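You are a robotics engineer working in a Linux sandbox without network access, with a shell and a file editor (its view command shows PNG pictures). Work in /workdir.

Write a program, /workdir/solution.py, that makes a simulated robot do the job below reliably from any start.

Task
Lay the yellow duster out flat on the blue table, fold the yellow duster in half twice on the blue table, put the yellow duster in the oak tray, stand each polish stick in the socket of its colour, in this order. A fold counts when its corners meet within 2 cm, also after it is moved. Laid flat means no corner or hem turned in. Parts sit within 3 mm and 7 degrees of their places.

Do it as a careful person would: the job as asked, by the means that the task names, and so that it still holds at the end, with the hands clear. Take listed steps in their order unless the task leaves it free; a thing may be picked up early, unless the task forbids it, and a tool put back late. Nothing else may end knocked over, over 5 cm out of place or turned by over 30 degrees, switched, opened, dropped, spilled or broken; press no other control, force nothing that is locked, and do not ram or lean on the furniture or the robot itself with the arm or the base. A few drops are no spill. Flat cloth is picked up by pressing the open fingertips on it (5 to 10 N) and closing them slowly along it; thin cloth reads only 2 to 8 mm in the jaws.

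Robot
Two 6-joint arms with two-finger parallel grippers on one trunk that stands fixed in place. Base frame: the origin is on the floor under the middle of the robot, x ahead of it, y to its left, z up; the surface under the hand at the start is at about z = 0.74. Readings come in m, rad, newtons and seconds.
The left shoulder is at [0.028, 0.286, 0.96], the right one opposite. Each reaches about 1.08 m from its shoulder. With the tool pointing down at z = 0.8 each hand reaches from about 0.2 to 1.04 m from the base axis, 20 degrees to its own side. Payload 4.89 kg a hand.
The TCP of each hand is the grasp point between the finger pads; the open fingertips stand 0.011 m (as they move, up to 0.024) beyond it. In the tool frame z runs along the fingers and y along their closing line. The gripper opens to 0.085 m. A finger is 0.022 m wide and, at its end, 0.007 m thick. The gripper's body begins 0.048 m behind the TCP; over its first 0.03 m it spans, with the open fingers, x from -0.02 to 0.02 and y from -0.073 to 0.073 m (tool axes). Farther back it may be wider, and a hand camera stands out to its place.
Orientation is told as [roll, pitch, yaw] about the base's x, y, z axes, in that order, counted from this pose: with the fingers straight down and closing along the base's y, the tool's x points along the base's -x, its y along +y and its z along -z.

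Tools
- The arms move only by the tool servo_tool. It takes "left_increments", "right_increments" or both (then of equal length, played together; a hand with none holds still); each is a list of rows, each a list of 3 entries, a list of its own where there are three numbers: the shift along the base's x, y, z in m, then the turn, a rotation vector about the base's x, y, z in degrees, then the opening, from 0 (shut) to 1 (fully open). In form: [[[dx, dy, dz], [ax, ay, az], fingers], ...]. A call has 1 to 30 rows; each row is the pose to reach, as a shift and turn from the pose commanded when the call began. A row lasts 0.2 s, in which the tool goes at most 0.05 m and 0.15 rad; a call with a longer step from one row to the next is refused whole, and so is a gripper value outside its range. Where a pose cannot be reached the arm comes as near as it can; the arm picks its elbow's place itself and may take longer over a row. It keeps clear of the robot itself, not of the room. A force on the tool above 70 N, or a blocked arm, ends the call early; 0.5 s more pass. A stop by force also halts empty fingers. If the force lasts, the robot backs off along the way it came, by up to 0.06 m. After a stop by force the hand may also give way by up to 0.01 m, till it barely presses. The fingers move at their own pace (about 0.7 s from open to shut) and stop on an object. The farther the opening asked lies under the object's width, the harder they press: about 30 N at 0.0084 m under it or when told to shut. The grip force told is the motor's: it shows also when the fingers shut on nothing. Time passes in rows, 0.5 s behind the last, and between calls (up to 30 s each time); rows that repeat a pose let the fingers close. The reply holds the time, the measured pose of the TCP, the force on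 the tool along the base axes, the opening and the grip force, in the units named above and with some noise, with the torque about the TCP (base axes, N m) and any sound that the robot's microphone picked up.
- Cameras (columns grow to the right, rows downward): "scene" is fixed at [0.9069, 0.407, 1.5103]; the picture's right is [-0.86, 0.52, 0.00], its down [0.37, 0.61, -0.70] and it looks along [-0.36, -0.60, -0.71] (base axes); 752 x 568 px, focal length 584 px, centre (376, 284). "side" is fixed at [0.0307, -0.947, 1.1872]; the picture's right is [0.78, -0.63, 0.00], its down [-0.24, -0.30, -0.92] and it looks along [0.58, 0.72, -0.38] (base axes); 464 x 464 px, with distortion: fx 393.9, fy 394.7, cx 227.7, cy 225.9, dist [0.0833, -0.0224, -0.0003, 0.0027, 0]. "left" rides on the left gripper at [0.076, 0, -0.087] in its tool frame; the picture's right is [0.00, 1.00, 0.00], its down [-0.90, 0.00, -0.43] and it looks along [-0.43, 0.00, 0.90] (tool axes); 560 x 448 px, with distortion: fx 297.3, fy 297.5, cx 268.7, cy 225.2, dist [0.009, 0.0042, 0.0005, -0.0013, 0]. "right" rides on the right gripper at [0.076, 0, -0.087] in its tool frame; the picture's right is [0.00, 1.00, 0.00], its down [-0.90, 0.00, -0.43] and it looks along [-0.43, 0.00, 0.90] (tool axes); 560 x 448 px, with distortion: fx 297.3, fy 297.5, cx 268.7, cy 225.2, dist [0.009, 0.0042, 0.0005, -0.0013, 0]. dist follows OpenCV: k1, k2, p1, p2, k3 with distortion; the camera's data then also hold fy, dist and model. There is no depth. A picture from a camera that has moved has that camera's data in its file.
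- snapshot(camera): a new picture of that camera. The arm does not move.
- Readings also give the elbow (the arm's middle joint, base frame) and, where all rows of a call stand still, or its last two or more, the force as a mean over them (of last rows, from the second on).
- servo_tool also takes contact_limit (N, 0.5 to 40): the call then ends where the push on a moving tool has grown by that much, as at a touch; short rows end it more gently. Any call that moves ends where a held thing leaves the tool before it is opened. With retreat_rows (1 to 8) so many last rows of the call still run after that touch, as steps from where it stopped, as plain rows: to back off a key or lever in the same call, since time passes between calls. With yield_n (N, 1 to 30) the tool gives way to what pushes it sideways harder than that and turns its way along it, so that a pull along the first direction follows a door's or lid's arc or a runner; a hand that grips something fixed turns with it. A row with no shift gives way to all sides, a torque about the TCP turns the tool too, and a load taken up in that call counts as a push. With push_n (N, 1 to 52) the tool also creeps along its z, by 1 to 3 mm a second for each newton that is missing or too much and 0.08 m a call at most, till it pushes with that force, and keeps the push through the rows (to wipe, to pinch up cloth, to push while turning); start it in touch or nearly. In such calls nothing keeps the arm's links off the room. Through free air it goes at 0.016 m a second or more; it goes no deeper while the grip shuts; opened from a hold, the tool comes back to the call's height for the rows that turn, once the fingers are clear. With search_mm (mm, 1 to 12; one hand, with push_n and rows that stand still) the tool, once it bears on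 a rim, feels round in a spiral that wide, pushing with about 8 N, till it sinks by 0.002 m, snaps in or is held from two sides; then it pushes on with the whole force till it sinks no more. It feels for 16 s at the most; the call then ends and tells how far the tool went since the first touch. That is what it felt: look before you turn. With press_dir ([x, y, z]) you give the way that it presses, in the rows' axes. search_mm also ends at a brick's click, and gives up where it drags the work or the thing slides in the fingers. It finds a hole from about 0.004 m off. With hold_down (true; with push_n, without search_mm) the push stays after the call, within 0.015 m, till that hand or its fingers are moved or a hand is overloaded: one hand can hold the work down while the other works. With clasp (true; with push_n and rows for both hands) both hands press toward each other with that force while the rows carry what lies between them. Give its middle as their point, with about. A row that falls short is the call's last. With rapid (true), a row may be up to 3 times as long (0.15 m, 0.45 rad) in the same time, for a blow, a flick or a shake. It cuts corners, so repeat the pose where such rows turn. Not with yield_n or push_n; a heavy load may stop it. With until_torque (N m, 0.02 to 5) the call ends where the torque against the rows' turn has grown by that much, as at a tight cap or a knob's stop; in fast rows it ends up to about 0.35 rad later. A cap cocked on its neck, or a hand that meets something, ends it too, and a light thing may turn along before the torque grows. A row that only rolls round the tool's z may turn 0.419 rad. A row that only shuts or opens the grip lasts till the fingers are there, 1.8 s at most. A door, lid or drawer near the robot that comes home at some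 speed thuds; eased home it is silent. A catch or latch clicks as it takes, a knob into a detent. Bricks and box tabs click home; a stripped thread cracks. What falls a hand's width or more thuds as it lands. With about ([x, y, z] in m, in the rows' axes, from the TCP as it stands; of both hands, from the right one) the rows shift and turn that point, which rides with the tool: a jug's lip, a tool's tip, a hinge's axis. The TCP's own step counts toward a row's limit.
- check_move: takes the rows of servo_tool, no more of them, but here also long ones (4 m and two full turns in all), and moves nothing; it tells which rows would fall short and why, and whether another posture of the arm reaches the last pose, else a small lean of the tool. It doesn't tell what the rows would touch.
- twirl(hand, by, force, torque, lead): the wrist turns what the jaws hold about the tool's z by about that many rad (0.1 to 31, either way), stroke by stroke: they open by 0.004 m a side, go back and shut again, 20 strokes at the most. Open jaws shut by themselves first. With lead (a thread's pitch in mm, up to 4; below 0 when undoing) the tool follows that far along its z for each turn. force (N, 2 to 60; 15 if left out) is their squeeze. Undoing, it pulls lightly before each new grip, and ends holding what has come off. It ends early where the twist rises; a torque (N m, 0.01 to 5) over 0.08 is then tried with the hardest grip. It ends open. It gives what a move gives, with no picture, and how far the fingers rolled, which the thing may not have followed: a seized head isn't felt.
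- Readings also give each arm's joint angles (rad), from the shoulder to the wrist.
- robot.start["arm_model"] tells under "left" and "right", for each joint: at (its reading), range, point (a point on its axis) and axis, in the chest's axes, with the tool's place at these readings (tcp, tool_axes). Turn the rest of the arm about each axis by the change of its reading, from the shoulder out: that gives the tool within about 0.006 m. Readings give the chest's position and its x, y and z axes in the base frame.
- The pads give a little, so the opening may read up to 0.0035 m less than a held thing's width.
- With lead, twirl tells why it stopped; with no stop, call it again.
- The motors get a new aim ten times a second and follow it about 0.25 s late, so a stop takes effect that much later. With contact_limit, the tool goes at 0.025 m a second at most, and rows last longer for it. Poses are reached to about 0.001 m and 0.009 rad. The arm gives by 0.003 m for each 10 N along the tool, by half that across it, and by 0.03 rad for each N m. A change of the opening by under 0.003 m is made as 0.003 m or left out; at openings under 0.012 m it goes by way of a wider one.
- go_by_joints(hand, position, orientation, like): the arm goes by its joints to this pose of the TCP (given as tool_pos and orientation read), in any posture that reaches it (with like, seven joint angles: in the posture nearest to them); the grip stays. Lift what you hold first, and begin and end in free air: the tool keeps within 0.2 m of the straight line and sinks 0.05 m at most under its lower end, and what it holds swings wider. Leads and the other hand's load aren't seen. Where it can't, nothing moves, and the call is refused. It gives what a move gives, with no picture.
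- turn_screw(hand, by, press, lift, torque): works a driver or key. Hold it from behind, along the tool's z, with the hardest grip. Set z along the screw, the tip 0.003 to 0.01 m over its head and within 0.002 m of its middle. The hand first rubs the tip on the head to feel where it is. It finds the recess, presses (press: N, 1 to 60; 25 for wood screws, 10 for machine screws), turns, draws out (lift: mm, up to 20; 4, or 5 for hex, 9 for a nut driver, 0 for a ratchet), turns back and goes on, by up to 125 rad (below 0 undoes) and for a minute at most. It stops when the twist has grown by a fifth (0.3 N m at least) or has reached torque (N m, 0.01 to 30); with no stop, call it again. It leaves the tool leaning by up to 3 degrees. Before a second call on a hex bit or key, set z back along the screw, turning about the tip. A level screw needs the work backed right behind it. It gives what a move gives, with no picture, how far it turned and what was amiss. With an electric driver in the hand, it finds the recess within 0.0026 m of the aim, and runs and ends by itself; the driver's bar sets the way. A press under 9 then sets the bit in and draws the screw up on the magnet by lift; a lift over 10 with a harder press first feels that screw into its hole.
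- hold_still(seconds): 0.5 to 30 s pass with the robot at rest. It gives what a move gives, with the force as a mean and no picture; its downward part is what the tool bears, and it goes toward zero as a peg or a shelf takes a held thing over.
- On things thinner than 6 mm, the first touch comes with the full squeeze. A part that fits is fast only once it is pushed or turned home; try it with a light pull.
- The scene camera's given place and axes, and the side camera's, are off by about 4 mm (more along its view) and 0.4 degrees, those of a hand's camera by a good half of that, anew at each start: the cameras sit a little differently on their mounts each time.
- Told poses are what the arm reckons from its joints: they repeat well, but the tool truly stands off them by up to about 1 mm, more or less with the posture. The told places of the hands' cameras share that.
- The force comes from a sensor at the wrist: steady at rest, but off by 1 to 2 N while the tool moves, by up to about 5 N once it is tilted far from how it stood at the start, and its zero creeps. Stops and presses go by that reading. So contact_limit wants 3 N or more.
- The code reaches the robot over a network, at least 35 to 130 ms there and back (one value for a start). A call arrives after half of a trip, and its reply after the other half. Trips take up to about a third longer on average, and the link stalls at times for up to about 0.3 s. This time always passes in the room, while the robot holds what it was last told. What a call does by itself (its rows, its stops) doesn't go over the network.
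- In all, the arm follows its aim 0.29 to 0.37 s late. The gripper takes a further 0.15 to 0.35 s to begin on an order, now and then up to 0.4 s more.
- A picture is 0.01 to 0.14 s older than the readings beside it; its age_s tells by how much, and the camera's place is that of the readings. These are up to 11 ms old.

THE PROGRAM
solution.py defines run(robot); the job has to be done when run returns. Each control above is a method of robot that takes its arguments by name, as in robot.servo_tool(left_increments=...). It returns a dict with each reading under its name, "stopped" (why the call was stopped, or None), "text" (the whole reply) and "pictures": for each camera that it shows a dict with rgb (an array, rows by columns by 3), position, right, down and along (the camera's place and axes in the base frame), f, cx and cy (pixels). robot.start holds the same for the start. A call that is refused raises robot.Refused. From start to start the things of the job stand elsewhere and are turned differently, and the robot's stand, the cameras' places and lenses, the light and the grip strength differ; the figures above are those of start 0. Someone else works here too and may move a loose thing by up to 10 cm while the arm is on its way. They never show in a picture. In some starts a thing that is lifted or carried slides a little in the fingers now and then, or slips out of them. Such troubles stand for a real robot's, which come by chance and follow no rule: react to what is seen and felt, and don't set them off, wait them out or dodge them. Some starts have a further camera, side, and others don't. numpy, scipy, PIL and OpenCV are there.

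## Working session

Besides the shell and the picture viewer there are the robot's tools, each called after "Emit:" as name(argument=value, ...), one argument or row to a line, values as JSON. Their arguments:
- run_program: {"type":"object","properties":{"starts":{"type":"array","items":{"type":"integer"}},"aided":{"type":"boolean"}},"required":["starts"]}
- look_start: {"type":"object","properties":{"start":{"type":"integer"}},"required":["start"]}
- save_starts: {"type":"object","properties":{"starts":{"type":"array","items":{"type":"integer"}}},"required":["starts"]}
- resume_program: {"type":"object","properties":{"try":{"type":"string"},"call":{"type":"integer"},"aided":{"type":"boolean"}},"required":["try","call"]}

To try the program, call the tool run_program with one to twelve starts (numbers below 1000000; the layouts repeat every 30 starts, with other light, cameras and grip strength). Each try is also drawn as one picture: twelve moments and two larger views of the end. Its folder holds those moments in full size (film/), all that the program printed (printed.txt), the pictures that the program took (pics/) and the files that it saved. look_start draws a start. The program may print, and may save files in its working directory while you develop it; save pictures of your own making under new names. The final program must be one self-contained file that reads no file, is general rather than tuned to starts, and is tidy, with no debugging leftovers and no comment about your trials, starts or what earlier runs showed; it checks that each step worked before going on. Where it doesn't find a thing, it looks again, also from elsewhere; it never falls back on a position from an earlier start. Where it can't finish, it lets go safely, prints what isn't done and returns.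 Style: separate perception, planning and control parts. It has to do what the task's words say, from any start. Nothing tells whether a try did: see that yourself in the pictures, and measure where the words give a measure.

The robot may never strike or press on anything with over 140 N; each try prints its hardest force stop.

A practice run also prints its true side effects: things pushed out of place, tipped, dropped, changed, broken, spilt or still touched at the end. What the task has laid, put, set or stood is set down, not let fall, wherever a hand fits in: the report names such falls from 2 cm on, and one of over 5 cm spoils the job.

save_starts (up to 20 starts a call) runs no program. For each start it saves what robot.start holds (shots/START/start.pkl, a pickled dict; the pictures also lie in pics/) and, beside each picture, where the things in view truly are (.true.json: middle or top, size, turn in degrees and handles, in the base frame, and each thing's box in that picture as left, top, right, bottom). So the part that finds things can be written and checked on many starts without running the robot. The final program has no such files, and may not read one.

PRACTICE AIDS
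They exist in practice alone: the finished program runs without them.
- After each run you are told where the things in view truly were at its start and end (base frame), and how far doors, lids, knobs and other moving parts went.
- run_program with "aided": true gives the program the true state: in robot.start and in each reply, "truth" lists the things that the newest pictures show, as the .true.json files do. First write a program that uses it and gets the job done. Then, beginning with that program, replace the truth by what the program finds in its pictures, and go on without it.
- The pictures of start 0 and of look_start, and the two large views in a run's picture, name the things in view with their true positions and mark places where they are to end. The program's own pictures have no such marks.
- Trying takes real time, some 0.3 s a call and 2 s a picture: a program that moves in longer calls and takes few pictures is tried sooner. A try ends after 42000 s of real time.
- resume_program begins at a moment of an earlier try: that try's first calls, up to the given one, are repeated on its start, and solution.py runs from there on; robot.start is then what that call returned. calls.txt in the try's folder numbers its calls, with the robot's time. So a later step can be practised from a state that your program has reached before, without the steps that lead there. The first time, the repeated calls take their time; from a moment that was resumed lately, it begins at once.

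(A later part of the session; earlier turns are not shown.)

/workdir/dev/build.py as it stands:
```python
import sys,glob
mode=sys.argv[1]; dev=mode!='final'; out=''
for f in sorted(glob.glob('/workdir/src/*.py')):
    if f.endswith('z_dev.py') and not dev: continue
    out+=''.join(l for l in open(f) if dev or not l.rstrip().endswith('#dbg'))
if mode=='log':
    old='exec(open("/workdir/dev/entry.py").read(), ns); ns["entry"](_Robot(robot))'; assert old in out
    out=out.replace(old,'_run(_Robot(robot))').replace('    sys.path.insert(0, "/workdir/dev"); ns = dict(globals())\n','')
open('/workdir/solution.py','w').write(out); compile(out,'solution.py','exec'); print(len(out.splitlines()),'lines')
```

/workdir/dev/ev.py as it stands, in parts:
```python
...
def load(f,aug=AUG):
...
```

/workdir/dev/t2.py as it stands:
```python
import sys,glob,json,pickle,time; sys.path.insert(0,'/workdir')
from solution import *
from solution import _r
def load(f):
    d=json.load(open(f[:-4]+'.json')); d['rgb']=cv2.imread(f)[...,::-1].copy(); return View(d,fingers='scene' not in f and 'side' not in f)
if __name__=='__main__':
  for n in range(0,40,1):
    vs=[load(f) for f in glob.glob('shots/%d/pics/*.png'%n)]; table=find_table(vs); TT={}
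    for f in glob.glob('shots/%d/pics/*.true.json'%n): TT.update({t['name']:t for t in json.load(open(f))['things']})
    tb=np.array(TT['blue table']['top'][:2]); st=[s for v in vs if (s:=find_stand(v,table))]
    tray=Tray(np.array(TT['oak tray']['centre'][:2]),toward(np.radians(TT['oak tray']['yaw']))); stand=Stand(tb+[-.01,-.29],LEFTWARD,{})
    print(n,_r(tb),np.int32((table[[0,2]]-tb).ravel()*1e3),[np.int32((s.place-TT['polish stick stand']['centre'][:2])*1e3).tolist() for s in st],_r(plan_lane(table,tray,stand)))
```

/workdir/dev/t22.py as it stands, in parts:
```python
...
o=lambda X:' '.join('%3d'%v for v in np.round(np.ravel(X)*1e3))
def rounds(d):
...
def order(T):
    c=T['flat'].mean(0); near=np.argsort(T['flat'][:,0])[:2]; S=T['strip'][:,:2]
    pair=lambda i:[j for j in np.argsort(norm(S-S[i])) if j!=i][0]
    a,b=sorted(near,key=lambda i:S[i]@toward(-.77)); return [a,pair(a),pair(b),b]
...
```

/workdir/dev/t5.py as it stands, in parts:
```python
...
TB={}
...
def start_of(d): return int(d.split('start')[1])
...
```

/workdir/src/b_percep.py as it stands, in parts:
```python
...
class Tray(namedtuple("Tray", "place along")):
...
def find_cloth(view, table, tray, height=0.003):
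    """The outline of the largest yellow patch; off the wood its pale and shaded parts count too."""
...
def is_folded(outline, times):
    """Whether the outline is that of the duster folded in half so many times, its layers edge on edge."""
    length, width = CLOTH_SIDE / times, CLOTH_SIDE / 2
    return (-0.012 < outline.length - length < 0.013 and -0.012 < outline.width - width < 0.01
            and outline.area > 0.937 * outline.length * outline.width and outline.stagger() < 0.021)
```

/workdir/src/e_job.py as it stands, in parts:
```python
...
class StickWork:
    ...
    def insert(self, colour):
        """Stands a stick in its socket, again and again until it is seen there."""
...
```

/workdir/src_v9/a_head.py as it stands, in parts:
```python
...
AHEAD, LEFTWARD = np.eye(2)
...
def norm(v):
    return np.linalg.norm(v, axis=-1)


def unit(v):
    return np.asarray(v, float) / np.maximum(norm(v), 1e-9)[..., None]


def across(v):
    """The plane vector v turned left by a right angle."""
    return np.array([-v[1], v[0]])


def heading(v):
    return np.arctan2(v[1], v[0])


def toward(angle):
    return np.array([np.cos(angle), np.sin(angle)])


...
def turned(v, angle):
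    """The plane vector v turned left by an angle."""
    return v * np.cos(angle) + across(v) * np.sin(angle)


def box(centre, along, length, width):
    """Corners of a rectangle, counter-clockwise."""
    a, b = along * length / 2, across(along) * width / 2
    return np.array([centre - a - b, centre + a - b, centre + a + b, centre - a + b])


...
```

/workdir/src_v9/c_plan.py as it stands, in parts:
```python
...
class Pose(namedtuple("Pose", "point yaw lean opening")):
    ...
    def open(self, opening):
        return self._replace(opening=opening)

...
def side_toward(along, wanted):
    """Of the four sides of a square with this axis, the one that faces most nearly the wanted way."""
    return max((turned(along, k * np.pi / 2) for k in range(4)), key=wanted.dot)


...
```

View /workdir/v/a.jpg

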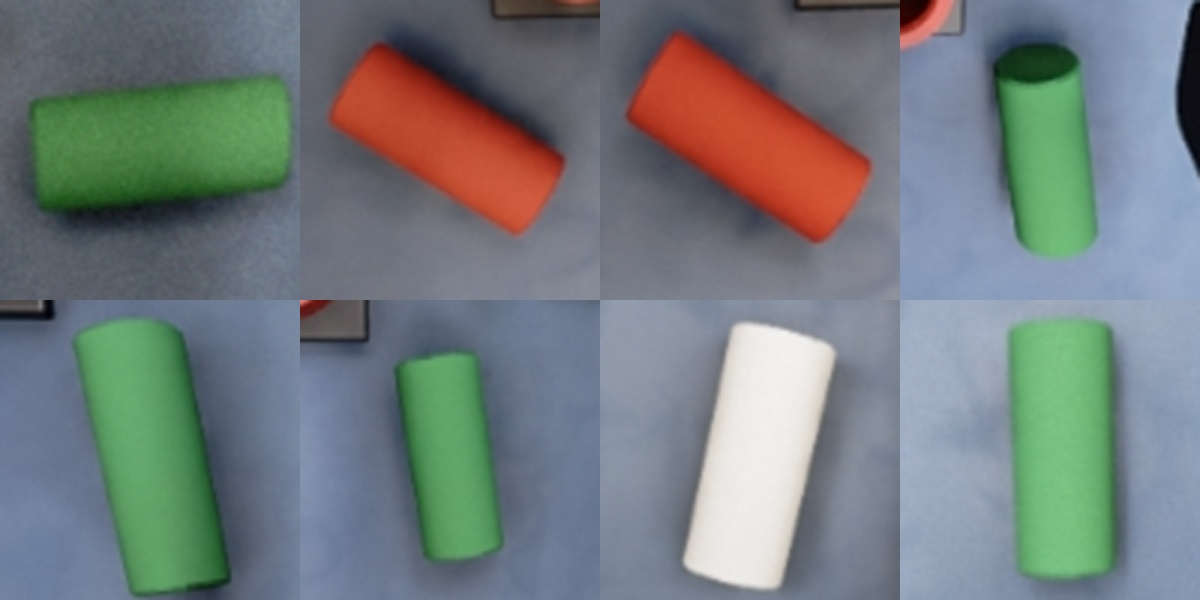

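```bash
cd /workdir && python3 dev/build.py final && awk 'length>120{print FNR": "$0}' solution.py; grep -nE "\blog\(|truth|dbg|open\(\"|start [0-9]" solution.py | grep -v "np.log" ; rm -rf src_v9; cp -r src src_v9; cp solution.py solution_v9.py
```

```text
2008 lines
```

Emit:
run_program(
  starts=[302,313,314,315,316,317,318,319,320,321,322,323],
)

```text
start 302: the program ran to its end; ended at 1487 s after 586 calls; force stops 0; side effects: none; picture: runs/083_start302/film.png
truly, at the start (base frame, m): yellow duster middle [0.718, 0.658, 0.768], its own corners [[0.714, 0.7, 0.741], [0.79, 0.6, 0.741], [0.66, 0.626, 0.78], [0.701, 0.708, 0.741]], 22% lying open; blue table top [0.848, 0.345, 0.74], turned -90.0 degrees; duster tray top [0.645, 0.072, 0.745], turned -81.0 degrees; red polish stick middle [0.971, 0.662, 0.77], turned -11.0 degrees; white polish stick middle [0.807, 0.353, 0.77], turned 119.0 degrees; green polish stick middle [0.879, 0.485, 0.77], turned -137.0 degrees; blue polish stick middle [0.76, 0.722, 0.77], turned 41.0 degrees; oak tray middle [0.645, 0.072, 0.754], turned -81.0 degrees; polish stick stand middle [0.838, 0.055, 0.754], turned -90.0 degrees
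truly, at the end (base frame, m): yellow duster middle [0.642, 0.072, 0.749], its own corners [[0.556, 0.119, 0.746], [0.565, 0.126, 0.75], [0.564, 0.132, 0.747], [0.563, 0.131, 0.746]], 27% lying open; blue table top [0.848, 0.345, 0.74], turned -90.0 degrees; duster tray top [0.645, 0.072, 0.745], turned -81.0 degrees; red polish stick middle [0.838, 0.126, 0.778], turned -11.0 degrees; white polish stick middle [0.838, 0.079, 0.778], turned 120.0 degrees; green polish stick middle [0.839, 0.031, 0.778], turned -138.0 degrees; blue polish stick middle [0.838, -0.017, 0.778], turned 41.0 degrees
Done: the duster is folded and in the tray, and the sticks stand in their sockets.

start 313: the program ran to its end; ended at 1078 s after 458 calls; force stops 0; side effects: none; picture: runs/083_start313/film.png
truly, at the start (base frame, m): yellow duster middle [0.597, 0.033, 0.758], its own corners [[0.653, 0.084, 0.741], [0.634, -0.061, 0.741], [0.556, 0.036, 0.781], [0.587, 0.124, 0.744]], 34% lying open; blue table top [0.748, -0.255, 0.74], turned -90.0 degrees; duster tray top [0.567, -0.541, 0.745], turned -96.0 degrees; red polish stick middle [0.838, 0.003, 0.77], turned -131.0 degrees; white polish stick middle [0.79, 0.078, 0.77], turned -132.0 degrees; green polish stick middle [0.689, 0.075, 0.77], turned 126.0 degrees; blue polish stick middle [0.67, 0.158, 0.77], turned -138.0 degrees; polish stick stand middle [0.738, -0.545, 0.754], turned -90.0 degrees; oak tray middle [0.567, -0.541, 0.754], turned -96.0 degrees
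truly, at the end (base frame, m): yellow duster middle [0.566, -0.542, 0.752], its own corners [[0.503, -0.47, 0.751], [0.509, -0.462, 0.749], [0.51, -0.463, 0.748], [0.517, -0.467, 0.746]], 26% lying open; blue table top [0.748, -0.255, 0.74], turned -90.0 degrees; duster tray top [0.567, -0.541, 0.745], turned -96.0 degrees; red polish stick middle [0.738, -0.473, 0.778], turned -128.0 degrees; white polish stick middle [0.738, -0.521, 0.778], turned -127.0 degrees; green polish stick middle [0.738, -0.569, 0.778], turned 125.0 degrees; blue polish stick middle [0.738, -0.616, 0.778], turned -138.0 degrees; oak tray middle [0.567, -0.541, 0.754], turned -96.0 degrees
Done: the duster is folded and in the tray, and the sticks stand in their sockets.

start 314: the program ran to its end; ended at 743 s after 337 calls; force stops 0; side effects: none; picture: runs/083_start314/film.png
truly, at the start (base frame, m): yellow duster middle [0.584, -0.005, 0.76], its own corners [[0.58, 0.073, 0.741], [0.693, -0.043, 0.741], [0.545, -0.015, 0.772], [0.527, 0.061, 0.741]], 35% lying open; blue table top [0.798, -0.205, 0.74], turned -90.0 degrees; duster tray top [0.604, -0.529, 0.745], turned -85.0 degrees; red polish stick middle [0.811, 0.217, 0.77], turned 144.0 degrees; white polish stick middle [0.797, -0.04, 0.77], turned -9.0 degrees; green polish stick middle [0.811, 0.009, 0.77], turned -97.0 degrees; blue polish stick middle [0.885, -0.091, 0.77], turned -40.0 degrees; oak tray middle [0.604, -0.529, 0.754], turned -85.0 degrees; polish stick stand middle [0.788, -0.495, 0.754], turned -90.0 degrees
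truly, at the end (base frame, m): yellow duster middle [0.603, -0.532, 0.749], its own corners [[0.531, -0.465, 0.747], [0.529, -0.469, 0.746], [0.531, -0.468, 0.75], [0.533, -0.462, 0.748]], 27% lying open; blue table top [0.798, -0.205, 0.74], turned -90.0 degrees; duster tray top [0.604, -0.529, 0.745], turned -85.0 degrees; red polish stick middle [0.788, -0.424, 0.778], turned 144.0 degrees; white polish stick middle [0.787, -0.472, 0.778], turned -11.0 degrees; green polish stick middle [0.788, -0.52, 0.778], turned -98.0 degrees; blue polish stick middle [0.788, -0.568, 0.778], turned -39.0 degrees; oak tray middle [0.604, -0.529, 0.754], turned -85.0 degrees
Done: the duster is folded and in the tray, and the sticks stand in their sockets.

start 315: the program ran to its end; ended at 720 s after 331 calls; force stops 0; side effects: none; picture: runs/083_start315/film.png
truly, at the start (base frame, m): yellow duster middle [0.478, 0.253, 0.762], its own corners [[0.495, 0.328, 0.741], [0.563, 0.192, 0.743], [0.401, 0.243, 0.777], [0.436, 0.341, 0.741]], 30% lying open; blue table top [0.698, -0.005, 0.74], turned -90.0 degrees; duster tray top [0.493, -0.238, 0.745], turned -94.0 degrees; red polish stick middle [0.807, 0.317, 0.77], turned 102.0 degrees; white polish stick middle [0.793, 0.237, 0.77], turned -46.0 degrees; green polish stick middle [0.785, 0.389, 0.77], turned -8.0 degrees; blue polish stick middle [0.711, 0.376, 0.77], turned -98.0 degrees; oak tray middle [0.493, -0.238, 0.754], turned -94.0 degrees; polish stick stand middle [0.688, -0.295, 0.754], turned -90.0 degrees
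truly, at the end (base frame, m): yellow duster middle [0.491, -0.241, 0.75], its own corners [[0.428, -0.164, 0.746], [0.432, -0.164, 0.746], [0.423, -0.176, 0.746], [0.427, -0.17, 0.753]], 26% lying open; blue table top [0.698, -0.005, 0.74], turned -90.0 degrees; duster tray top [0.493, -0.238, 0.745], turned -94.0 degrees; red polish stick middle [0.681, -0.221, 0.778], turned 102.0 degrees; white polish stick middle [0.68, -0.269, 0.778], turned -46.0 degrees; green polish stick middle [0.679, -0.316, 0.778], turned -10.0 degrees; blue polish stick middle [0.678, -0.365, 0.778], turned -98.0 degrees
truly, parts that move: door lever turns from 0 (shut) to 40 (open) degrees: -0 at the start, -0 to -0 on the way, -0 at the end
Done: the duster is folded and in the tray, and the sticks stand in their sockets.

start 316: the program ran to its end; ended at 969 s after 405 calls; force stops 0; side effects: none; picture: runs/083_start316/film.png
truly, at the start (base frame, m): yellow duster middle [0.676, -0.016, 0.755], its own corners [[0.703, 0.059, 0.741], [0.761, -0.072, 0.741], [0.624, -0.02, 0.774], [0.628, 0.049, 0.741]], 37% lying open; blue table top [0.848, -0.255, 0.74], turned -90.0 degrees; duster tray top [0.659, -0.493, 0.745], turned -90.0 degrees; red polish stick middle [0.848, 0.073, 0.77], turned 2.0 degrees; white polish stick middle [0.809, -0.075, 0.77], turned 45.0 degrees; green polish stick middle [0.943, 0.15, 0.77], turned 56.0 degrees; blue polish stick middle [0.92, -0.044, 0.77], turned 124.0 degrees; oak tray middle [0.659, -0.493, 0.754], turned -90.0 degrees; polish stick stand middle [0.838, -0.545, 0.754], turned -90.0 degrees
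truly, at the end (base frame, m): yellow duster middle [0.652, -0.494, 0.749], its own corners [[0.581, -0.426, 0.751], [0.577, -0.431, 0.753], [0.575, -0.436, 0.746], [0.584, -0.426, 0.746]], 27% lying open; blue table top [0.848, -0.255, 0.74], turned -90.0 degrees; duster tray top [0.659, -0.493, 0.745], turned -90.0 degrees; red polish stick middle [0.838, -0.473, 0.778], turned 2.0 degrees; white polish stick middle [0.838, -0.52, 0.778], turned 45.0 degrees; green polish stick middle [0.838, -0.569, 0.778], turned 56.0 degrees; blue polish stick middle [0.839, -0.617, 0.778], turned 124.0 degrees; oak tray middle [0.659, -0.493, 0.754], turned -90.0 degrees
Done: the duster is folded and in the tray, and the sticks stand in their sockets.

start 317: the program ran to its end; ended at 618 s after 281 calls; force stops 0; side effects: none; picture: runs/083_start317/film.png
truly, at the start (base frame, m): yellow duster middle [0.526, 0.129, 0.756], its own corners [[0.556, 0.213, 0.742], [0.607, 0.066, 0.741], [0.456, 0.131, 0.75], [0.486, 0.214, 0.741]], 37% lying open; blue table top [0.698, -0.105, 0.74], turned -90.0 degrees; duster tray top [0.531, -0.332, 0.745], turned -90.0 degrees; red polish stick middle [0.715, 0.077, 0.77], turned -50.0 degrees; white polish stick middle [0.791, 0.108, 0.77], turned -143.0 degrees; green polish stick middle [0.747, 0.195, 0.77], turned -133.0 degrees; blue polish stick middle [0.693, 0.234, 0.77], turned -48.0 degrees; oak tray middle [0.531, -0.332, 0.754], turned -90.0 degrees; polish stick stand middle [0.688, -0.395, 0.754], turned -90.0 degrees
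truly, at the end (base frame, m): yellow duster middle [0.529, -0.334, 0.749], its own corners [[0.461, -0.265, 0.753], [0.466, -0.261, 0.749], [0.465, -0.26, 0.748], [0.466, -0.264, 0.746]], 26% lying open; blue table top [0.698, -0.105, 0.74], turned -90.0 degrees; duster tray top [0.531, -0.332, 0.745], turned -90.0 degrees; red polish stick middle [0.686, -0.324, 0.778], turned -52.0 degrees; white polish stick middle [0.685, -0.372, 0.778], turned -144.0 degrees; green polish stick middle [0.684, -0.42, 0.778], turned -132.0 degrees; blue polish stick middle [0.683, -0.468, 0.778], turned -48.0 degrees; oak tray middle [0.531, -0.332, 0.754], turned -90.0 degrees
Done: the duster is folded and in the tray, and the sticks stand in their sockets.

start 318: the program ran to its end; ended at 587 s after 282 calls; force stops 0; side effects: none; picture: runs/083_start318/film.png
truly, at the start (base frame, m): yellow duster middle [0.593, 0.196, 0.756], its own corners [[0.636, 0.254, 0.741], [0.654, 0.116, 0.741], [0.543, 0.202, 0.758], [0.564, 0.272, 0.741]], 36% lying open; blue table top [0.798, -0.055, 0.74], turned -90.0 degrees; duster tray top [0.581, -0.349, 0.745], turned -93.0 degrees; red polish stick middle [0.769, 0.073, 0.77], turned 71.0 degrees; white polish stick middle [0.627, 0.339, 0.77], turned 174.0 degrees; green polish stick middle [0.654, 0.044, 0.77], turned 56.0 degrees; blue polish stick middle [0.816, 0.331, 0.77], turned -62.0 degrees; oak tray middle [0.581, -0.349, 0.754], turned -93.0 degrees; polish stick stand middle [0.788, -0.345, 0.754], turned -90.0 degrees
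truly, at the end (base frame, m): yellow duster middle [0.576, -0.35, 0.749], its own corners [[0.512, -0.276, 0.754], [0.515, -0.273, 0.749], [0.515, -0.273, 0.748], [0.519, -0.275, 0.746]], 27% lying open; blue table top [0.798, -0.055, 0.74], turned -90.0 degrees; duster tray top [0.581, -0.349, 0.745], turned -93.0 degrees; red polish stick middle [0.788, -0.273, 0.778], turned 73.0 degrees; white polish stick middle [0.788, -0.321, 0.778], turned 173.0 degrees; green polish stick middle [0.788, -0.368, 0.778], turned 56.0 degrees; blue polish stick middle [0.788, -0.417, 0.778], turned -60.0 degrees; oak tray middle [0.581, -0.349, 0.754], turned -93.0 degrees
Done: the duster is folded and in the tray, and the sticks stand in their sockets.

start 319: the program ran to its end; ended at 1199 s after 504 calls; force stops 0; side effects: none; picture: runs/083_start319/film.png
truly, at the start (base frame, m): yellow duster middle [0.578, 0.098, 0.757], its own corners [[0.622, 0.159, 0.741], [0.639, 0.02, 0.741], [0.536, 0.099, 0.78], [0.534, 0.18, 0.741]], 35% lying open; blue table top [0.698, -0.155, 0.74], turned -90.0 degrees; duster tray top [0.506, -0.451, 0.745], turned -79.0 degrees; red polish stick middle [0.834, 0.266, 0.77], turned 13.0 degrees; white polish stick middle [0.773, 0.183, 0.77], turned -106.0 degrees; green polish stick middle [0.659, 0.271, 0.77], turned 123.0 degrees; blue polish stick middle [0.846, 0.024, 0.77], turned 50.0 degrees; oak tray middle [0.506, -0.451, 0.754], turned -79.0 degrees; polish stick stand middle [0.688, -0.445, 0.754], turned -90.0 degrees
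truly, at the end (base frame, m): yellow duster middle [0.499, -0.453, 0.75], its own corners [[0.42, -0.397, 0.755], [0.421, -0.395, 0.753], [0.412, -0.411, 0.746], [0.418, -0.407, 0.759]], 27% lying open; blue table top [0.698, -0.155, 0.74], turned -90.0 degrees; duster tray top [0.506, -0.451, 0.745], turned -79.0 degrees; red polish stick middle [0.688, -0.374, 0.778], turned 12.0 degrees; white polish stick middle [0.688, -0.423, 0.778], turned -104.0 degrees; green polish stick middle [0.688, -0.471, 0.778], turned 124.0 degrees; blue polish stick middle [0.688, -0.517, 0.778], turned 50.0 degrees; oak tray middle [0.506, -0.451, 0.754], turned -79.0 degrees; polish stick stand middle [0.688, -0.446, 0.754], turned -90.0 degrees
truly, parts that move: door lever turns from 0 (shut) to 40 (open) degrees: -0 at the start, -0 to -0 on the way, -0 at the end
Done: the duster is folded and in the tray, and the sticks stand in their sockets.

start 320: the program ran to its end; ended at 2089 s after 813 calls; force stops 0; side effects: none; picture: runs/083_start320/film.png
truly, at the start (base frame, m): yellow duster middle [0.422, 0.202, 0.758], its own corners [[0.493, 0.262, 0.746], [0.456, 0.099, 0.741], [0.38, 0.213, 0.79], [0.399, 0.28, 0.741]], 34% lying open; blue table top [0.648, -0.105, 0.74], turned -90.0 degrees; duster tray top [0.455, -0.336, 0.745], turned -82.0 degrees; red polish stick middle [0.629, 0.119, 0.77], turned 38.0 degrees; white polish stick middle [0.738, 0.212, 0.77], turned -51.0 degrees; green polish stick middle [0.77, 0.059, 0.77], turned 168.0 degrees; blue polish stick middle [0.673, 0.033, 0.77], turned 98.0 degrees; polish stick stand middle [0.638, -0.395, 0.754], turned -90.0 degrees; oak tray middle [0.455, -0.336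, 0.754], turned -82.0 degrees
truly, at the end (base frame, m): yellow duster middle [0.449, -0.337, 0.749], its own corners [[0.367, -0.276, 0.747], [0.372, -0.275, 0.746], [0.365, -0.289, 0.746], [0.368, -0.285, 0.756]], 27% lying open; blue table top [0.648, -0.105, 0.74], turned -90.0 degrees; duster tray top [0.455, -0.336, 0.745], turned -82.0 degrees; red polish stick middle [0.637, -0.322, 0.778], turned 34.0 degrees; white polish stick middle [0.637, -0.37, 0.778], turned -56.0 degrees; green polish stick middle [0.638, -0.419, 0.778], turned 168.0 degrees; blue polish stick middle [0.638, -0.466, 0.778], turned 97.0 degrees; oak tray middle [0.455, -0.336, 0.754], turned -82.0 degrees; polish stick stand middle [0.637, -0.394, 0.754], turned -90.0 degrees
Done: the duster is folded and in the tray, and the sticks stand in their sockets.

start 321: the program ran to its end; ended at 837 s after 373 calls; force stops 0; side effects: none; picture: runs/083_start321/film.png
truly, at the start (base frame, m): yellow duster middle [0.456, 0.145, 0.758], its own corners [[0.505, 0.198, 0.741], [0.517, 0.066, 0.741], [0.404, 0.154, 0.772], [0.429, 0.22, 0.741]], 35% lying open; blue table top [0.698, -0.105, 0.74], turned -90.0 degrees; duster tray top [0.524, -0.312, 0.745], turned -98.0 degrees; red polish stick middle [0.776, -0.013, 0.77], turned -79.0 degrees; white polish stick middle [0.578, -0.034, 0.77], turned -114.0 degrees; green polish stick middle [0.832, 0.256, 0.77], turned 6.0 degrees; blue polish stick middle [0.702, 0.341, 0.77], turned -57.0 degrees; oak tray middle [0.524, -0.312, 0.754], turned -98.0 degrees; polish stick stand middle [0.688, -0.395, 0.754], turned -90.0 degrees
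truly, at the end (base frame, m): yellow duster middle [0.522, -0.318, 0.749], its own corners [[0.469, -0.235, 0.747], [0.467, -0.241, 0.746], [0.466, -0.237, 0.75], [0.472, -0.234, 0.748]], 27% lying open; blue table top [0.698, -0.105, 0.74], turned -90.0 degrees; duster tray top [0.524, -0.312, 0.745], turned -98.0 degrees; red polish stick middle [0.684, -0.325, 0.778], turned -82.0 degrees; white polish stick middle [0.681, -0.373, 0.778], turned -130.0 degrees; green polish stick middle [0.678, -0.421, 0.778], turned 6.0 degrees; blue polish stick middle [0.676, -0.469, 0.778], turned -59.0 degrees; oak tray middle [0.524, -0.312, 0.754], turned -98.0 degrees
Done: the duster is folded and in the tray, and the sticks stand in their sockets.

start 322: the program ran to its end; ended at 735 s after 340 calls; force stops 0; side effects: none; picture: runs/083_start322/film.png
truly, at the start (base frame, m): yellow duster middle [0.52, -0.004, 0.759], its own corners [[0.582, 0.039, 0.741], [0.554, -0.099, 0.741], [0.48, 0.003, 0.791], [0.507, 0.075, 0.741]], 31% lying open; blue table top [0.748, -0.255, 0.74], turned -90.0 degrees; duster tray top [0.536, -0.569, 0.745], turned -94.0 degrees; red polish stick middle [0.721, -0.058, 0.77], turned 165.0 degrees; white polish stick middle [0.839, 0.014, 0.77], turned 119.0 degrees; green polish stick middle [0.737, 0.145, 0.77], turned -117.0 degrees; blue polish stick middle [0.881, -0.174, 0.77], turned -71.0 degrees; oak tray middle [0.536, -0.569, 0.754], turned -94.0 degrees; polish stick stand middle [0.738, -0.545, 0.754], turned -90.0 degrees
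truly, at the end (base frame, m): yellow duster middle [0.531, -0.571, 0.749], its own corners [[0.471, -0.493, 0.747], [0.47, -0.496, 0.746], [0.468, -0.502, 0.754], [0.474, -0.492, 0.748]], 27% lying open; blue table top [0.748, -0.255, 0.74], turned -90.0 degrees; duster tray top [0.536, -0.569, 0.745], turned -94.0 degrees; red polish stick middle [0.739, -0.473, 0.778], turned 166.0 degrees; white polish stick middle [0.738, -0.521, 0.778], turned 121.0 degrees; green polish stick middle [0.739, -0.569, 0.778], turned -119.0 degrees; blue polish stick middle [0.739, -0.616, 0.778], turned -73.0 degrees; oak tray middle [0.536, -0.569, 0.754], turned -94.0 degrees
Done: the duster is folded and in the tray, and the sticks stand in their sockets.

start 323: the program ran to its end; ended at 684 s after 334 calls; force stops 0; side effects: none; picture: runs/083_start323/film.png
truly, at the start (base frame, m): yellow duster middle [0.528, 0.192, 0.756], its own corners [[0.578, 0.254, 0.741], [0.6, 0.12, 0.741], [0.479, 0.199, 0.77], [0.498, 0.257, 0.741]], 36% lying open; blue table top [0.748, -0.105, 0.74], turned -90.0 degrees; duster tray top [0.537, -0.317, 0.745], turned -90.0 degrees; red polish stick middle [0.844, 0.163, 0.77], turned -162.0 degrees; white polish stick middle [0.751, 0.166, 0.77], turned -9.0 degrees; green polish stick middle [0.832, 0.1, 0.77], turned 41.0 degrees; blue polish stick middle [0.665, 0.337, 0.77], turned -72.0 degrees; oak tray middle [0.537, -0.317, 0.754], turned -90.0 degrees; polish stick stand middle [0.738, -0.395, 0.754], turned -90.0 degrees
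truly, at the end (base frame, m): yellow duster middle [0.534, -0.316, 0.749], its own corners [[0.47, -0.242, 0.747], [0.468, -0.248, 0.746], [0.467, -0.243, 0.751], [0.471, -0.24, 0.748]], 27% lying open; blue table top [0.748, -0.105, 0.74], turned -90.0 degrees; duster tray top [0.537, -0.317, 0.745], turned -90.0 degrees; red polish stick middle [0.738, -0.324, 0.778], turned -165.0 degrees; white polish stick middle [0.737, -0.372, 0.778], turned -12.0 degrees; green polish stick middle [0.737, -0.42, 0.778], turned 42.0 degrees; blue polish stick middle [0.736, -0.467, 0.778], turned -78.0 degrees; oak tray middle [0.537, -0.317, 0.754], turned -90.0 degrees
Done: the duster is folded and in the tray, and the sticks stand in their sockets.
```

```bash
cd /workdir; ls runs/083_start321 runs/083_start321/film | head -40; python3 - <<'EOF'
import numpy as np
C={302:[[0.556,0.119,0.746],[0.565,0.126,0.75],[0.564,0.132,0.747],[0.563,0.131,0.746]],
313:[[0.503,-0.47,0.751],[0.509,-0.462,0.749],[0.51,-0.463,0.748],[0.517,-0.467,0.746]],
314:[[0.531,-0.465,0.747],[0.529,-0.469,0.746],[0.531,-0.468,0.75],[0.533,-0.462,0.748]],
315:[[0.428,-0.164,0.746],[0.432,-0.164,0.746],[0.423,-0.176,0.746],[0.427,-0.17,0.753]],
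316:[[0.581,-0.426,0.751],[0.577,-0.431,0.753],[0.575,-0.436,0.746],[0.584,-0.426,0.746]],
317:[[0.461,-0.265,0.753],[0.466,-0.261,0.749],[0.465,-0.26,0.748],[0.466,-0.264,0.746]],
318:[[0.512,-0.276,0.754],[0.515,-0.273,0.749],[0.515,-0.273,0.748],[0.519,-0.275,0.746]],
319:[[0.42,-0.397,0.755],[0.421,-0.395,0.753],[0.412,-0.411,0.746],[0.418,-0.407,0.759]],
320:[[0.367,-0.276,0.747],[0.372,-0.275,0.746],[0.365,-0.289,0.746],[0.368,-0.285,0.756]],
321:[[0.469,-0.235,0.747],[0.467,-0.241,0.746],[0.466,-0.237,0.75],[0.472,-0.234,0.748]],
322:[[0.471,-0.493,0.747],[0.47,-0.496,0.746],[0.468,-0.502,0.754],[0.474,-0.492,0.748]],
323:[[0.47,-0.242,0.747],[0.468,-0.248,0.746],[0.467,-0.243,0.751],[0.471,-0.24,0.748]]}
print({k:round(float(np.linalg.norm(np.array(v)[:,None]-v,axis=-1).max()*1e3),1) for k,v in C.items()})
EOF
```

```text
runs/083_start321:
calls.txt
film
film.png
pics
printed.txt
solution.py

runs/083_start321/film:
00_0s.png
01_36s.png
02_60s.png
03_98s.png
04_142s.png
05_211s.png
06_266s.png
07_370s.png
08_513s.png
09_668s.png
10_742s.png
11_837s.png
{302: 15.3, 313: 15.2, 314: 8.3, 315: 15.0, 316: 13.5, 317: 8.7, 318: 10.7, 319: 19.6, 320: 15.7, 321: 8.8, 322: 13.1, 323: 8.8}
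```

View /workdir/runs/083_start321/film.png

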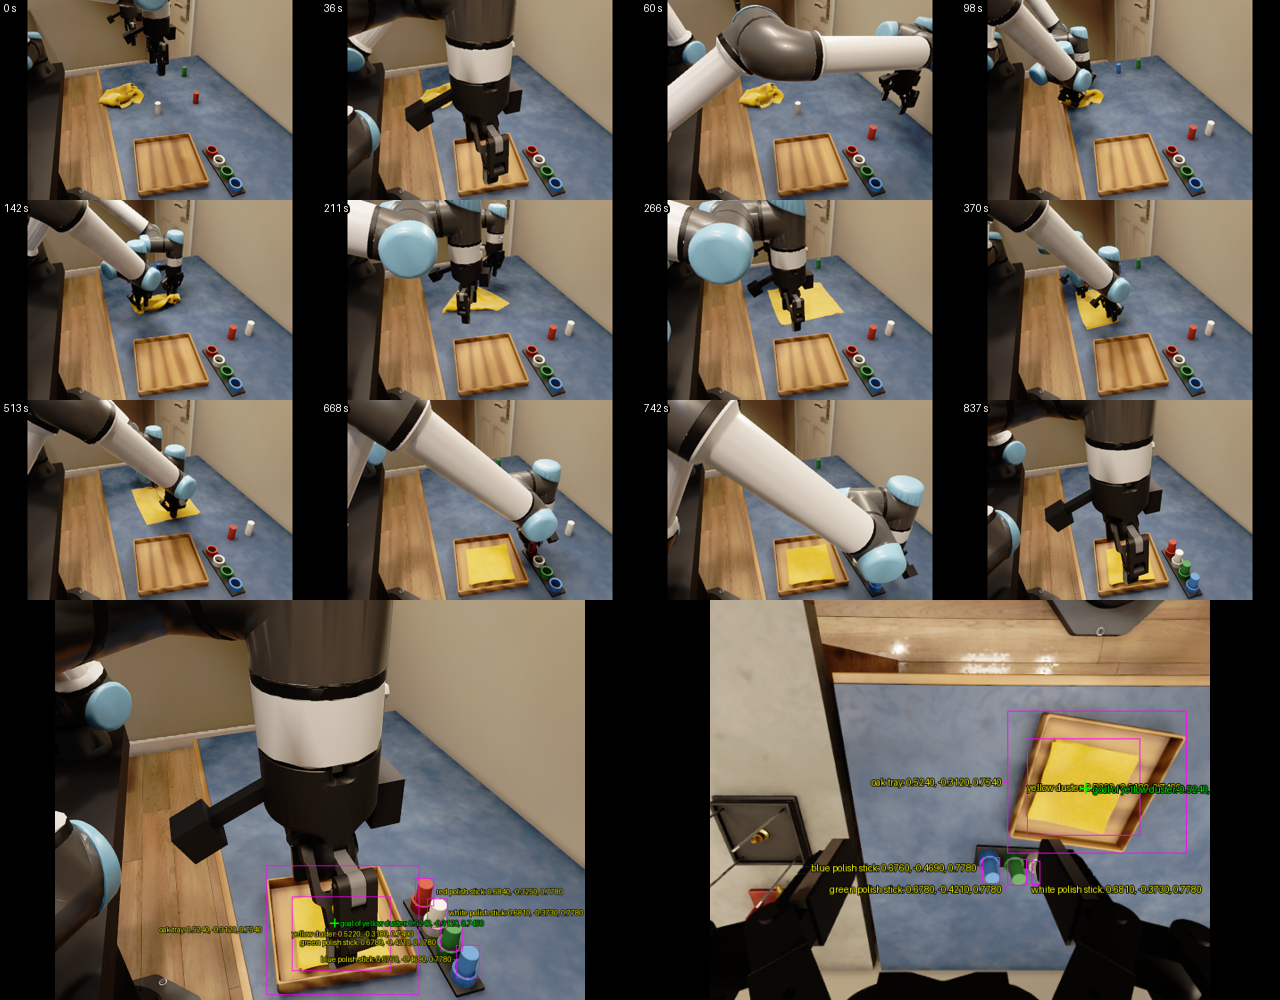

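```bash
cd /workdir; head -12 dev/t5.py | cut -c1-200; cat > dev/t42.py <<'EOF'
# features of the twice folded outline against the true gap
import sys; sys.path.insert(0,'/workdir/dev')
from t22 import *
from multiprocessing import Pool
def job(d):
    R=[]; table=box(TB[start_of(d)%30]+[.006,0],AHEAD,.668,1.21)
    for P,T,sec in rounds(d):
        for k in ('f2','tray'):
            if k in P and 'strip' in T and 'flat' in T:
                f=glob.glob(d+'/p%03d*.png'%P[k])[0]; tr=[t for g in glob.glob('shots/%d/pics/*.true.json'%(start_of(d)%30)) for t in json.load(open(g))['things'] if t['name']=='duster tray'][0]
                ol=find_cloth(load(f),table,Tray(np.array(tr['top'][:2]),toward(np.radians(tr['yaw']))),.006 if k=='f2' else .011); B=T[k][order(T)]
                u=side_toward(ol.along,turned(unit(ol.place-B.mean(0)[:2]),-np.pi/4)); w=across(u)
                def stag(dg): a,b=(ol.points[np.argmax(ol.points@toward(heading(dg)+s))] for s in (-.52,.52)); return norm(a-b)
                X=B[:,:2]-B[0,:2]
                R.append((k,norm(B[:,None]-B).max(),d[5:8]+':'+d.split('start')[1],bool(is_folded(ol,2)),np.ptp(ol.points@u),np.ptp(ol.points@w),ol.area/ol.length/ol.width,stag(-u-w),stag(-u+w),X[1:]@u,X[1:]@w,B[:,2]-B[:,2].min()))
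    return R
if __name__=='__main__':
    R=sum(Pool(4).map(job,[x for r in sys.argv[1:] for x in sorted(glob.glob('runs/%s_start*'%r))]),[])
    for r in sorted(R,key=lambda r:r[:2]):
        if r[0]=='f2' or r[1]>.0135: print(r[0][0],'g%4.1f'%(r[1]*1e3),r[2],' ' if r[3] else '!','ext',o(r[4:6]),'fill %.3f'%r[6],'stag',o(r[7:9]),'x',o(r[9]),'y',o(r[10]),'z',o(r[11][:1]))
EOF
python3 dev/t42.py 074 081 082
```

```text
import sys,glob,json,time,pickle; sys.path.insert(0,'/workdir'); sys.path.insert(0,'/workdir/dev')
from solution import *
from solution import _r
from t2 import load
TB={}
for n in range(30):
    for f in glob.glob('shots/%d/pics/*.true.json'%n):
        for t in json.load(open(f))['things']:
            if t['name']=='blue table': TB[n]=np.array(t['top'][:2])
def start_of(d): return int(d.split('start')[1])
if __name__=='__main__':
  for d in sorted(glob.glob('runs/02[48]_start*')):Traceback (most recent call last):
  File "/workdir/dev/t42.py", line 3, in <module>
    from t22 import *
  File "/workdir/dev/t22.py", line 3, in <module>
    from t5 import *
  File "/workdir/dev/t5.py", line 3, in <module>
    from solution import _r
ImportError: cannot import name '_r' from 'solution' (/workdir/solution.py)
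```

```bash
cd /workdir && python3 dev/build.py dev && python3 dev/t42.py 074 081 082; cp solution_v9.py solution.py
```

```text
2102 lines
f g 7.9 082:270   ext 151 152 fill 0.961 stag   4  10 x   0   2   1 y   1   5   6 z   5
f g 8.4 074:238   ext 154 152 fill 0.958 stag   4   2 x  -3  -1   2 y  -2  -2   4 z   5
f g 9.9 081:227   ext 152 152 fill 0.969 stag   4   4 x   0   1   3 y   2   3   8 z   5
f g10.0 081:240   ext 151 150 fill 0.975 stag   4   6 x   1   2   1 y   3   5   8 z   6
f g10.6 081:250   ext 151 148 fill 0.957 stag   4   6 x  -2  -1   8 y  -1   2   1 z   5
f g11.0 082:275 ! ext 151 151 fill 0.940 stag   5   9 x  -1   1   4 y   1   3   9 z   4
f g11.2 082:278   ext 151 148 fill 0.964 stag   4   6 x  -1   2   2 y  -1   1   9 z   5
f g11.4 074:229   ext 154 150 fill 0.955 stag   5   6 x  -2  -2   6 y   2   2   3 z   8
f g11.4 074:228   ext 154 155 fill 0.951 stag  15   6 x   0  -2   9 y   1  -2  -5 z   4
f g11.5 074:224   ext 152 152 fill 0.957 stag   6  15 x  -8  -6  -4 y   0   9   9 z   6
f g11.7 074:227   ext 153 153 fill 0.967 stag   6   4 x   0   2   1 y   4   6  11 z   4
f g12.2 081:247   ext 157 152 fill 0.950 stag   6   6 x  -2  -2   9 y   3   1  -1 z   8
f g12.7 081:242   ext 151 151 fill 0.964 stag   4  11 x   1   0   6 y   5   6  10 z   5
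f g12.8 082:281   ext 151 154 fill 0.953 stag   4  12 x  -1   2   0 y   1   7  10 z   8
f g13.0 081:263   ext 154 157 fill 0.960 stag   4  13 x  -1   0   1 y   3   7  12 z   5
f g13.2 082:279   ext 151 155 fill 0.952 stag   4  15 x  -1   3   2 y   1   6  12 z   5
f g13.3 081:243   ext 152 148 fill 0.955 stag   6   4 x  -2  -1   9 y   1  -3  -4 z   9
f g13.4 074:232   ext 152 148 fill 0.961 stag   6   6 x  -4  -4   8 y  -5  -2  -8 z   4
f g13.6 082:280   ext 153 154 fill 0.957 stag  13   4 x   1   0  11 y   3   4  -4 z   3
f g13.6 082:275   ext 151 155 fill 0.955 stag  13  14 x  -5  -5  -6 y   5   8  10 z   7
f g14.1 082:271   ext 153 149 fill 0.953 stag   4   6 x  -1   1  12 y   0  -2  -2 z   7
f g14.2 081:248   ext 149 153 fill 0.965 stag   5  10 x   0   0  -1 y   4   6   9 z  11
f g14.2 074:231   ext 152 153 fill 0.962 stag   4  13 x   1   3   3 y   0   6  13 z   5
f g14.7 074:223   ext 153 154 fill 0.957 stag  10   6 x   0   2  10 y  -1  -7  -9 z   6
f g14.9 081:244   ext 149 150 fill 0.962 stag  17   8 x   2   1  13 y   1   0  -6 z   4
f g15.3 081:265   ext 152 157 fill 0.948 stag   8  17 x  -3  -1   1 y   1   8  14 z   6
f g15.5 074:215   ext 153 158 fill 0.946 stag   8  18 x  -1   0   0 y   2   8  15 z   4
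f g15.5 081:246   ext 152 156 fill 0.959 stag  17   4 x   1   2   9 y  -2  -7 -12 z   4
f g15.6 074:219   ext 154 152 fill 0.948 stag   5   4 x  -1   0  14 y   0  -2  -4 z   3
f g15.6 082:273   ext 152 149 fill 0.967 stag   8   4 x  -5  -3   4 y  -1  -4  -1 z  15
f g15.8 074:225   ext 152 152 fill 0.964 stag  12   6 x  -5  -3   2 y   6   4  13 z   9
f g15.9 082:279   ext 154 153 fill 0.953 stag  21   4 x  -1   0  14 y   0   1  -4 z   3
f g16.2 074:212   ext 154 151 fill 0.944 stag  13   4 x  -4  -6   9 y   2   3  -3 z   3
f g16.4 081:241   ext 155 154 fill 0.952 stag   4   4 x   0  -2  12 y   0   2  -2 z  11
f g16.8 082:277   ext 155 152 fill 0.953 stag   4   4 x  -3  -2  13 y  -1  -3  -5 z   5
f g16.8 082:276   ext 154 150 fill 0.950 stag   7   4 x   1   1  15 y  -4  -4  -6 z   3
f g17.5 082:274   ext 151 156 fill 0.950 stag   4  17 x  -1   0   1 y   3   8  16 z   7
f g17.8 082:279   ext 153 157 fill 0.949 stag   3  17 x  -4   1   0 y  -1  10  16 z   4
f g18.3 082:282   ext 154 153 fill 0.956 stag  19   4 x  -2  -3  12 y   2   3  -7 z   7
f g19.6 082:279 ! ext 153 155 fill 0.948 stag  22   4 x  -3  -2  14 y   2  -1  -8 z   9
f g20.5 074:228   ext 160 154 fill 0.943 stag  13   4 x  -9  -6  11 y   2   5   6 z  16
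f g20.6 074:212 ! ext 151 159 fill 0.928 stag  23   6 x  -2  -6  12 y  -2  -6 -16 z   4
f g20.7 081:250   ext 149 157 fill 0.947 stag   4  20 x   0   2   2 y   4  15  20 z   5
f g20.9 082:279 ! ext 152 162 fill 0.941 stag   6  21 x  -3   2   1 y   3  15  20 z   6
f g23.3 081:248 ! ext 167 149 fill 0.933 stag   4   6 x -23 -21   0 y   5   2   3 z   4
f g29.8 074:232 ! ext 152 157 fill 0.930 stag   4  13 x  -9 -10   9 y -11 -15 -19 z  21
f g30.4 081:247 ! ext 172 156 fill 0.909 stag  29  16 x -26 -22   1 y   6  18   8 z   9
t g13.9 074:212   ext 155 149 fill 0.952 stag  13   4 x  -7  -7   4 y   2   6  -3 z   3
t g14.4 082:279   ext 154 151 fill 0.945 stag  17   4 x  -5  -2   7 y   1   0  -6 z   4
t g15.1 081:244   ext 152 149 fill 0.955 stag  17   4 x  -4  -6   5 y   5   6  -3 z   5
t g15.4 082:277   ext 156 153 fill 0.948 stag  19   5 x  -7  -8   5 y   0   2  -6 z   5
t g16.1 082:271   ext 156 151 fill 0.942 stag  18   4 x  -8  -6   5 y   5   4  -3 z   4
t g17.6 082:273   ext 154 147 fill 0.963 stag   5   4 x  -7  -7   2 y  -5  -1  -4 z  16
t g18.1 082:282   ext 156 154 fill 0.941 stag  18   6 x  -6  -7   6 y   4   7  -7 z   7
t g20.4 081:241 ! ext 153 153 fill 0.939 stag  21   4 x  -3  -1  11 y  -6  -8 -13 z  11
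t g35.3 081:250   ext 153 148 fill 0.962 stag   7   4 x  -3  -5   7 y   0   5  28 z  20
```

```bash
cd /workdir && for s in 270 273 275 281; do echo "== $s"; sed -n '/TRAY ok/,$p' runs/082_start$s/log.txt | grep -E "camera offset|seen|touch|search|STOP" | sed 's/^\[[^]]*\] //' | cut -c1-110; done
```

```text
== 270
camera offset right [-0.887, -0.984]
seen white [-0.19, 0.468] 0.979
touch [-0.076, -0.275, 0.0] [1.1, -0.1, 0.9]
seen blue [0.049, 0.221] 0.963
touch [0.387, 0.268, 18.4] [-2.1, 1.8, 6.5]
search [-8.208, 2.572, 0.3]
seen red [0.164, 0.432] 0.958
touch [-0.106, -0.099, 0.3] [-0.5, 0.6, 2.2]
seen green [-0.572, 0.794] 0.966
touch [-0.262, 0.133, -0.8] [0.5, 0.2, 1.7]
== 273
camera offset right [-0.841, 1.691]
seen white [-0.046, 0.229] 0.984
touch [0.234, -0.348, 17.7] [0.5, -0.6, 0.0]
search [-4.375, 1.331, 0.002]
seen red [-0.032, 0.613] 0.947
touch [0.25, 0.12, 17.401] [0.1, -1.1, 0.2]
STOP row 10 (right hand): it sank and bears again, or is held from two sides
search [-4.59, 2.609, 0.003]
seen green [-0.505, 0.45] 0.961
touch [-0.0, 0.824, 0.5] [-0.9, 0.0, 2.4]
seen blue [-0.196, 0.461] 0.979
touch [0.435, 0.228, 17.9] [0.2, -1.0, 0.0]
STOP row 10 (right hand): it sank and bears again, or is held from two sides
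search [-4.722, 1.546, -0.096]
== 275
camera offset right [0.217, -1.403]
seen blue [0.006, 0.761] 0.961
touch [0.834, -0.283, 18.1] [-1.2, -0.9, 0.6]
STOP row 10 (right hand): it sank and bears again, or is held from two sides
search [0.506, -0.984, -0.2]
seen red [-0.242, 1.054] 0.963
touch [0.178, 0.059, 17.6] [-0.7, -0.4, 0.9]
STOP row 10 (right hand): it sank and bears again, or is held from two sides
search [-0.376, -1.875, -0.099]
seen green [-0.415, 0.778] 0.987
touch [0.245, 0.315, 17.2] [-0.1, -0.1, 0.6]
STOP row 10 (right hand): it sank and bears again, or is held from two sides
search [-2.218, -0.268, -0.598]
seen white [-0.023, 0.797] 0.959
touch [-0.033, 1.039, 17.4] [-0.6, 0.2, 0.3]
search [-2.048, 1.7, -0.197]
== 281
camera offset right [0.76, -0.078]
seen red [0.046, 1.068] 0.943
touch [0.483, 0.125, 17.5] [0.7, 0.2, -0.6]
STOP row 10 (right hand): it sank and bears again, or is held from two sides
search [-1.504, -2.885, 0.102]
seen green [0.092, 0.78] 0.979
touch [-0.107, -0.145, -0.1] [-0.3, 0.2, 1.6]
seen blue [0.14, -0.212] 0.966
touch [0.099, 0.321, 17.7] [0.0, 0.5, -0.4]
STOP row 10 (right hand): it sank and bears again, or is held from two sides
search [-3.512, 1.656, -0.397]
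seen white [-0.146, 0.201] 0.979
touch [0.375, 0.244, 18.2] [-0.8, -0.2, -0.6]
STOP row 10 (right hand): it sank and bears again, or is held from two sides
search [-0.555, 2.43, 0.602]
```

```bash
cd /workdir && cat dev/entry.py; echo ----; head -60 dev/xp.py; echo ----; tail -3 dev/queue.txt; for s in 270 273 275 281; do grep -h "TRAY ok" runs/082_start$s/log.txt; done
```

```text
def entry(robot):
    exec(open('/workdir/dev/xp.py').read(), globals())
    q = open('/workdir/dev/queue.txt').read().strip().split('\n')
    open('/workdir/dev/queue.txt', 'w').write('\n'.join(q[1:]))
    log("EXP", q[0]); setup(robot); exec(q[0], globals())
----
import glob
mm = lambda X: np.int32(np.round(np.array(X) * 1e3)).tolist()
def setup(robot):
    global arms, scene, cw, sticks
    arms = Arms(robot); n = int(os.getcwd().split('start')[1].split('_')[0]) % 30; T = {}
    for f in glob.glob('/workdir/shots/%d/pics/*.true.json' % n):
        for t in json.load(open(f))['things']: T[t['name']] = t
    scene = Scene.__new__(Scene); scene.arms = arms; scene.sticks = {}; tb = np.array(T['blue table']['top'][:2])
    scene.table = box(tb, AHEAD, .68, 1.21); scene.tray = Tray(np.array(T['duster tray']['top'][:2]), toward(wrap(np.radians(T['duster tray']['yaw']), np.pi / 2)))
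    sp = np.array(T['polish stick stand']['centre'][:2]) if 'polish stick stand' in T else tb - (.01, .29)
    scene.stand = Stand(sp, LEFTWARD, {c: sp + LEFTWARD * (k - 1.5) * SOCKET_PITCH for k, c in enumerate(COLOURS)})
    scene.note_sticks = lambda views: None
    sticks = StickWork(arms, scene); cw = ClothWork(arms, scene, sticks)
def truth(cam='scene'):
    for c in (cam, 'left', 'right', 'scene'):
        peek(arms, c)
        if _cloth(): return np.array(_cloth()['own_corners']) - TABLE_Z * UP, _cloth()['top_z'] - TABLE_Z
    return np.zeros((4, 3)), 0
def layers(A, f):
    """corner indices: near top, near bottom, far bottom, far top"""
    order = np.argsort(A[:, :2] @ f); near, far = order[:2], order[2:]
    return [i for i in near if i in TOP] + [i for i in near if i not in TOP] + [i for i in far if i not in TOP] + [i for i in far if i in TOP]
def report(tag, L, u=AHEAD, cam='scene'):
    B, top = truth(cam); X = B[L] - B[L[1:3]].mean(0)
    log(tag, 'x', mm(X[:, :2] @ u), 'y', mm(X[:, :2] @ across(u)), 'z', mm(B[L, 2]), 'top', mm(top), 'g%d' % (norm(B[:, None] - B).max() * 1e3))
    return B
def gather(tag, A, L, f):
    B, top = truth(); d = (B - A)[L][:, :2] @ f * np.array([1, 1, -1, -1])
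    log(tag, 'gather', mm(d), 'top', mm(top), 'w', [round(arms.width(h) * 1e3, 1) for h in HANDS], 'sq', [arms.squeeze(h) for h in HANDS], 'fz', [arms.state[h + '_ft_force'][2] for h in HANDS])
def strip(k=0):
    global A, L, F, O, TOP, EYE
    i = json.load(open('/workdir/dev/resume.json'))['%s.%d' % (os.getcwd().split('start')[1].split('_')[0], k)]; TOP, EYE = set(i['top']), i['eye']
    for h, v in i['off'].items(): arms.camera_offset[h] = np.array(v)
    A, _ = truth(EYE); O = scene.cloth = scene.cloth_in(arms.view(EYE)); F = -LEFTWARD; L = layers(A, F)
G = Arms.move.__globals__
def rep(tag, u=AHEAD):
    B, top = truth(); X = (B[L] - B[L[1:3]].mean(0))[:, :2] @ np.array([u, across(u)]).T
    log('=' + tag, 'top', mm(X[0]), 'in', mm(X[2] - X[1]), 'bot', mm(X[3]), 'g%d' % (norm(X[:, None] - X).max() * 1e3), 'h%d' % (top * 1e3))
def zipit(insets=(.048, .075), firmly=True):
    fold = plan_second_fold(O, cw.lane, scene.tray); hand = fold.hand; p = fold.pinch
    cw.take({hand: Hold(p.point[:2], p.closing, np.zeros(2))}, {hand: p}, DEEP_PUSH, firmly)
    for d in insets: arms.step_along(hand, fold.clamps[0].at(p.point + unit(fold.clamps[0].point - p.point) * (d - .021), CLAMP_HEIGHT))
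    return hand, p.yaw - np.pi / 2
def lays(hand, facing, trails, speed=.09):
    c = Clamp(0, np.pi / 2); track = laying_track(cw.lane.at(0, -.11), AHEAD, EDGE_PROFILE)
    for t in trails:
        here = arms.pose(hand).point[:2] - (facing == 0) * .06 * AHEAD
        arms.carry_cloth({hand: c.swing(here, facing, *track[0]) + [c.pose(*s, 0, t * (s[1] < .1)) for s in track[1:]] + [c.pose(*track[-1], 0)]}, speed); facing = 0; rep('edge%.1f' % t)
    arms.let_go([hand]); return scene.locate_cloth(track[-1][0] - AHEAD * .06, .33, .006, EYE)
LOW = [(-.21, .23), (-.21, .075), (-.11, .055), (.02, .045), (.064, .027)]
def stows(o, variants):
    tray = scene.tray; sc = plan_scoop(o, tray); hand = sc.hand; arms.scoop(hand, sc.approach, sc.closing); arms.carry_cloth({hand: [sc.lifted]}, .09)
    for k, (d, t) in enumerate(variants):
        s = sc._replace(inward=-LEFTWARD if d == 'y' else AHEAD, trail=t); u = side_toward(tray.along, s.inward); way = s.way_into(tray)
        if d == 'low': way = [s.clamp.pose(p, h, heading(u), t * (h < .1)) for p, h in laying_track(tray.place, u, LOW)]
        arms.carry_cloth({hand: way}, .08); rep('tray %s %.1f w%.1f' % (d, t, arms.width(hand) * 1e3), u)
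        if k < len(variants) - 1: arms.carry_cloth({hand: [s.clamp.pose(tray.place, .22, heading(u))]}, .09)
    arms.slip_off([hand]); rep('free', u)
def flat_on(k=0):
    global EYE
----
[551.8|1144|227] TRAY ok
[510.6| 972|214] TRAY ok
[1909.4|3894|712] TRAY ok
[449.3| 811|199] TRAY ok
```

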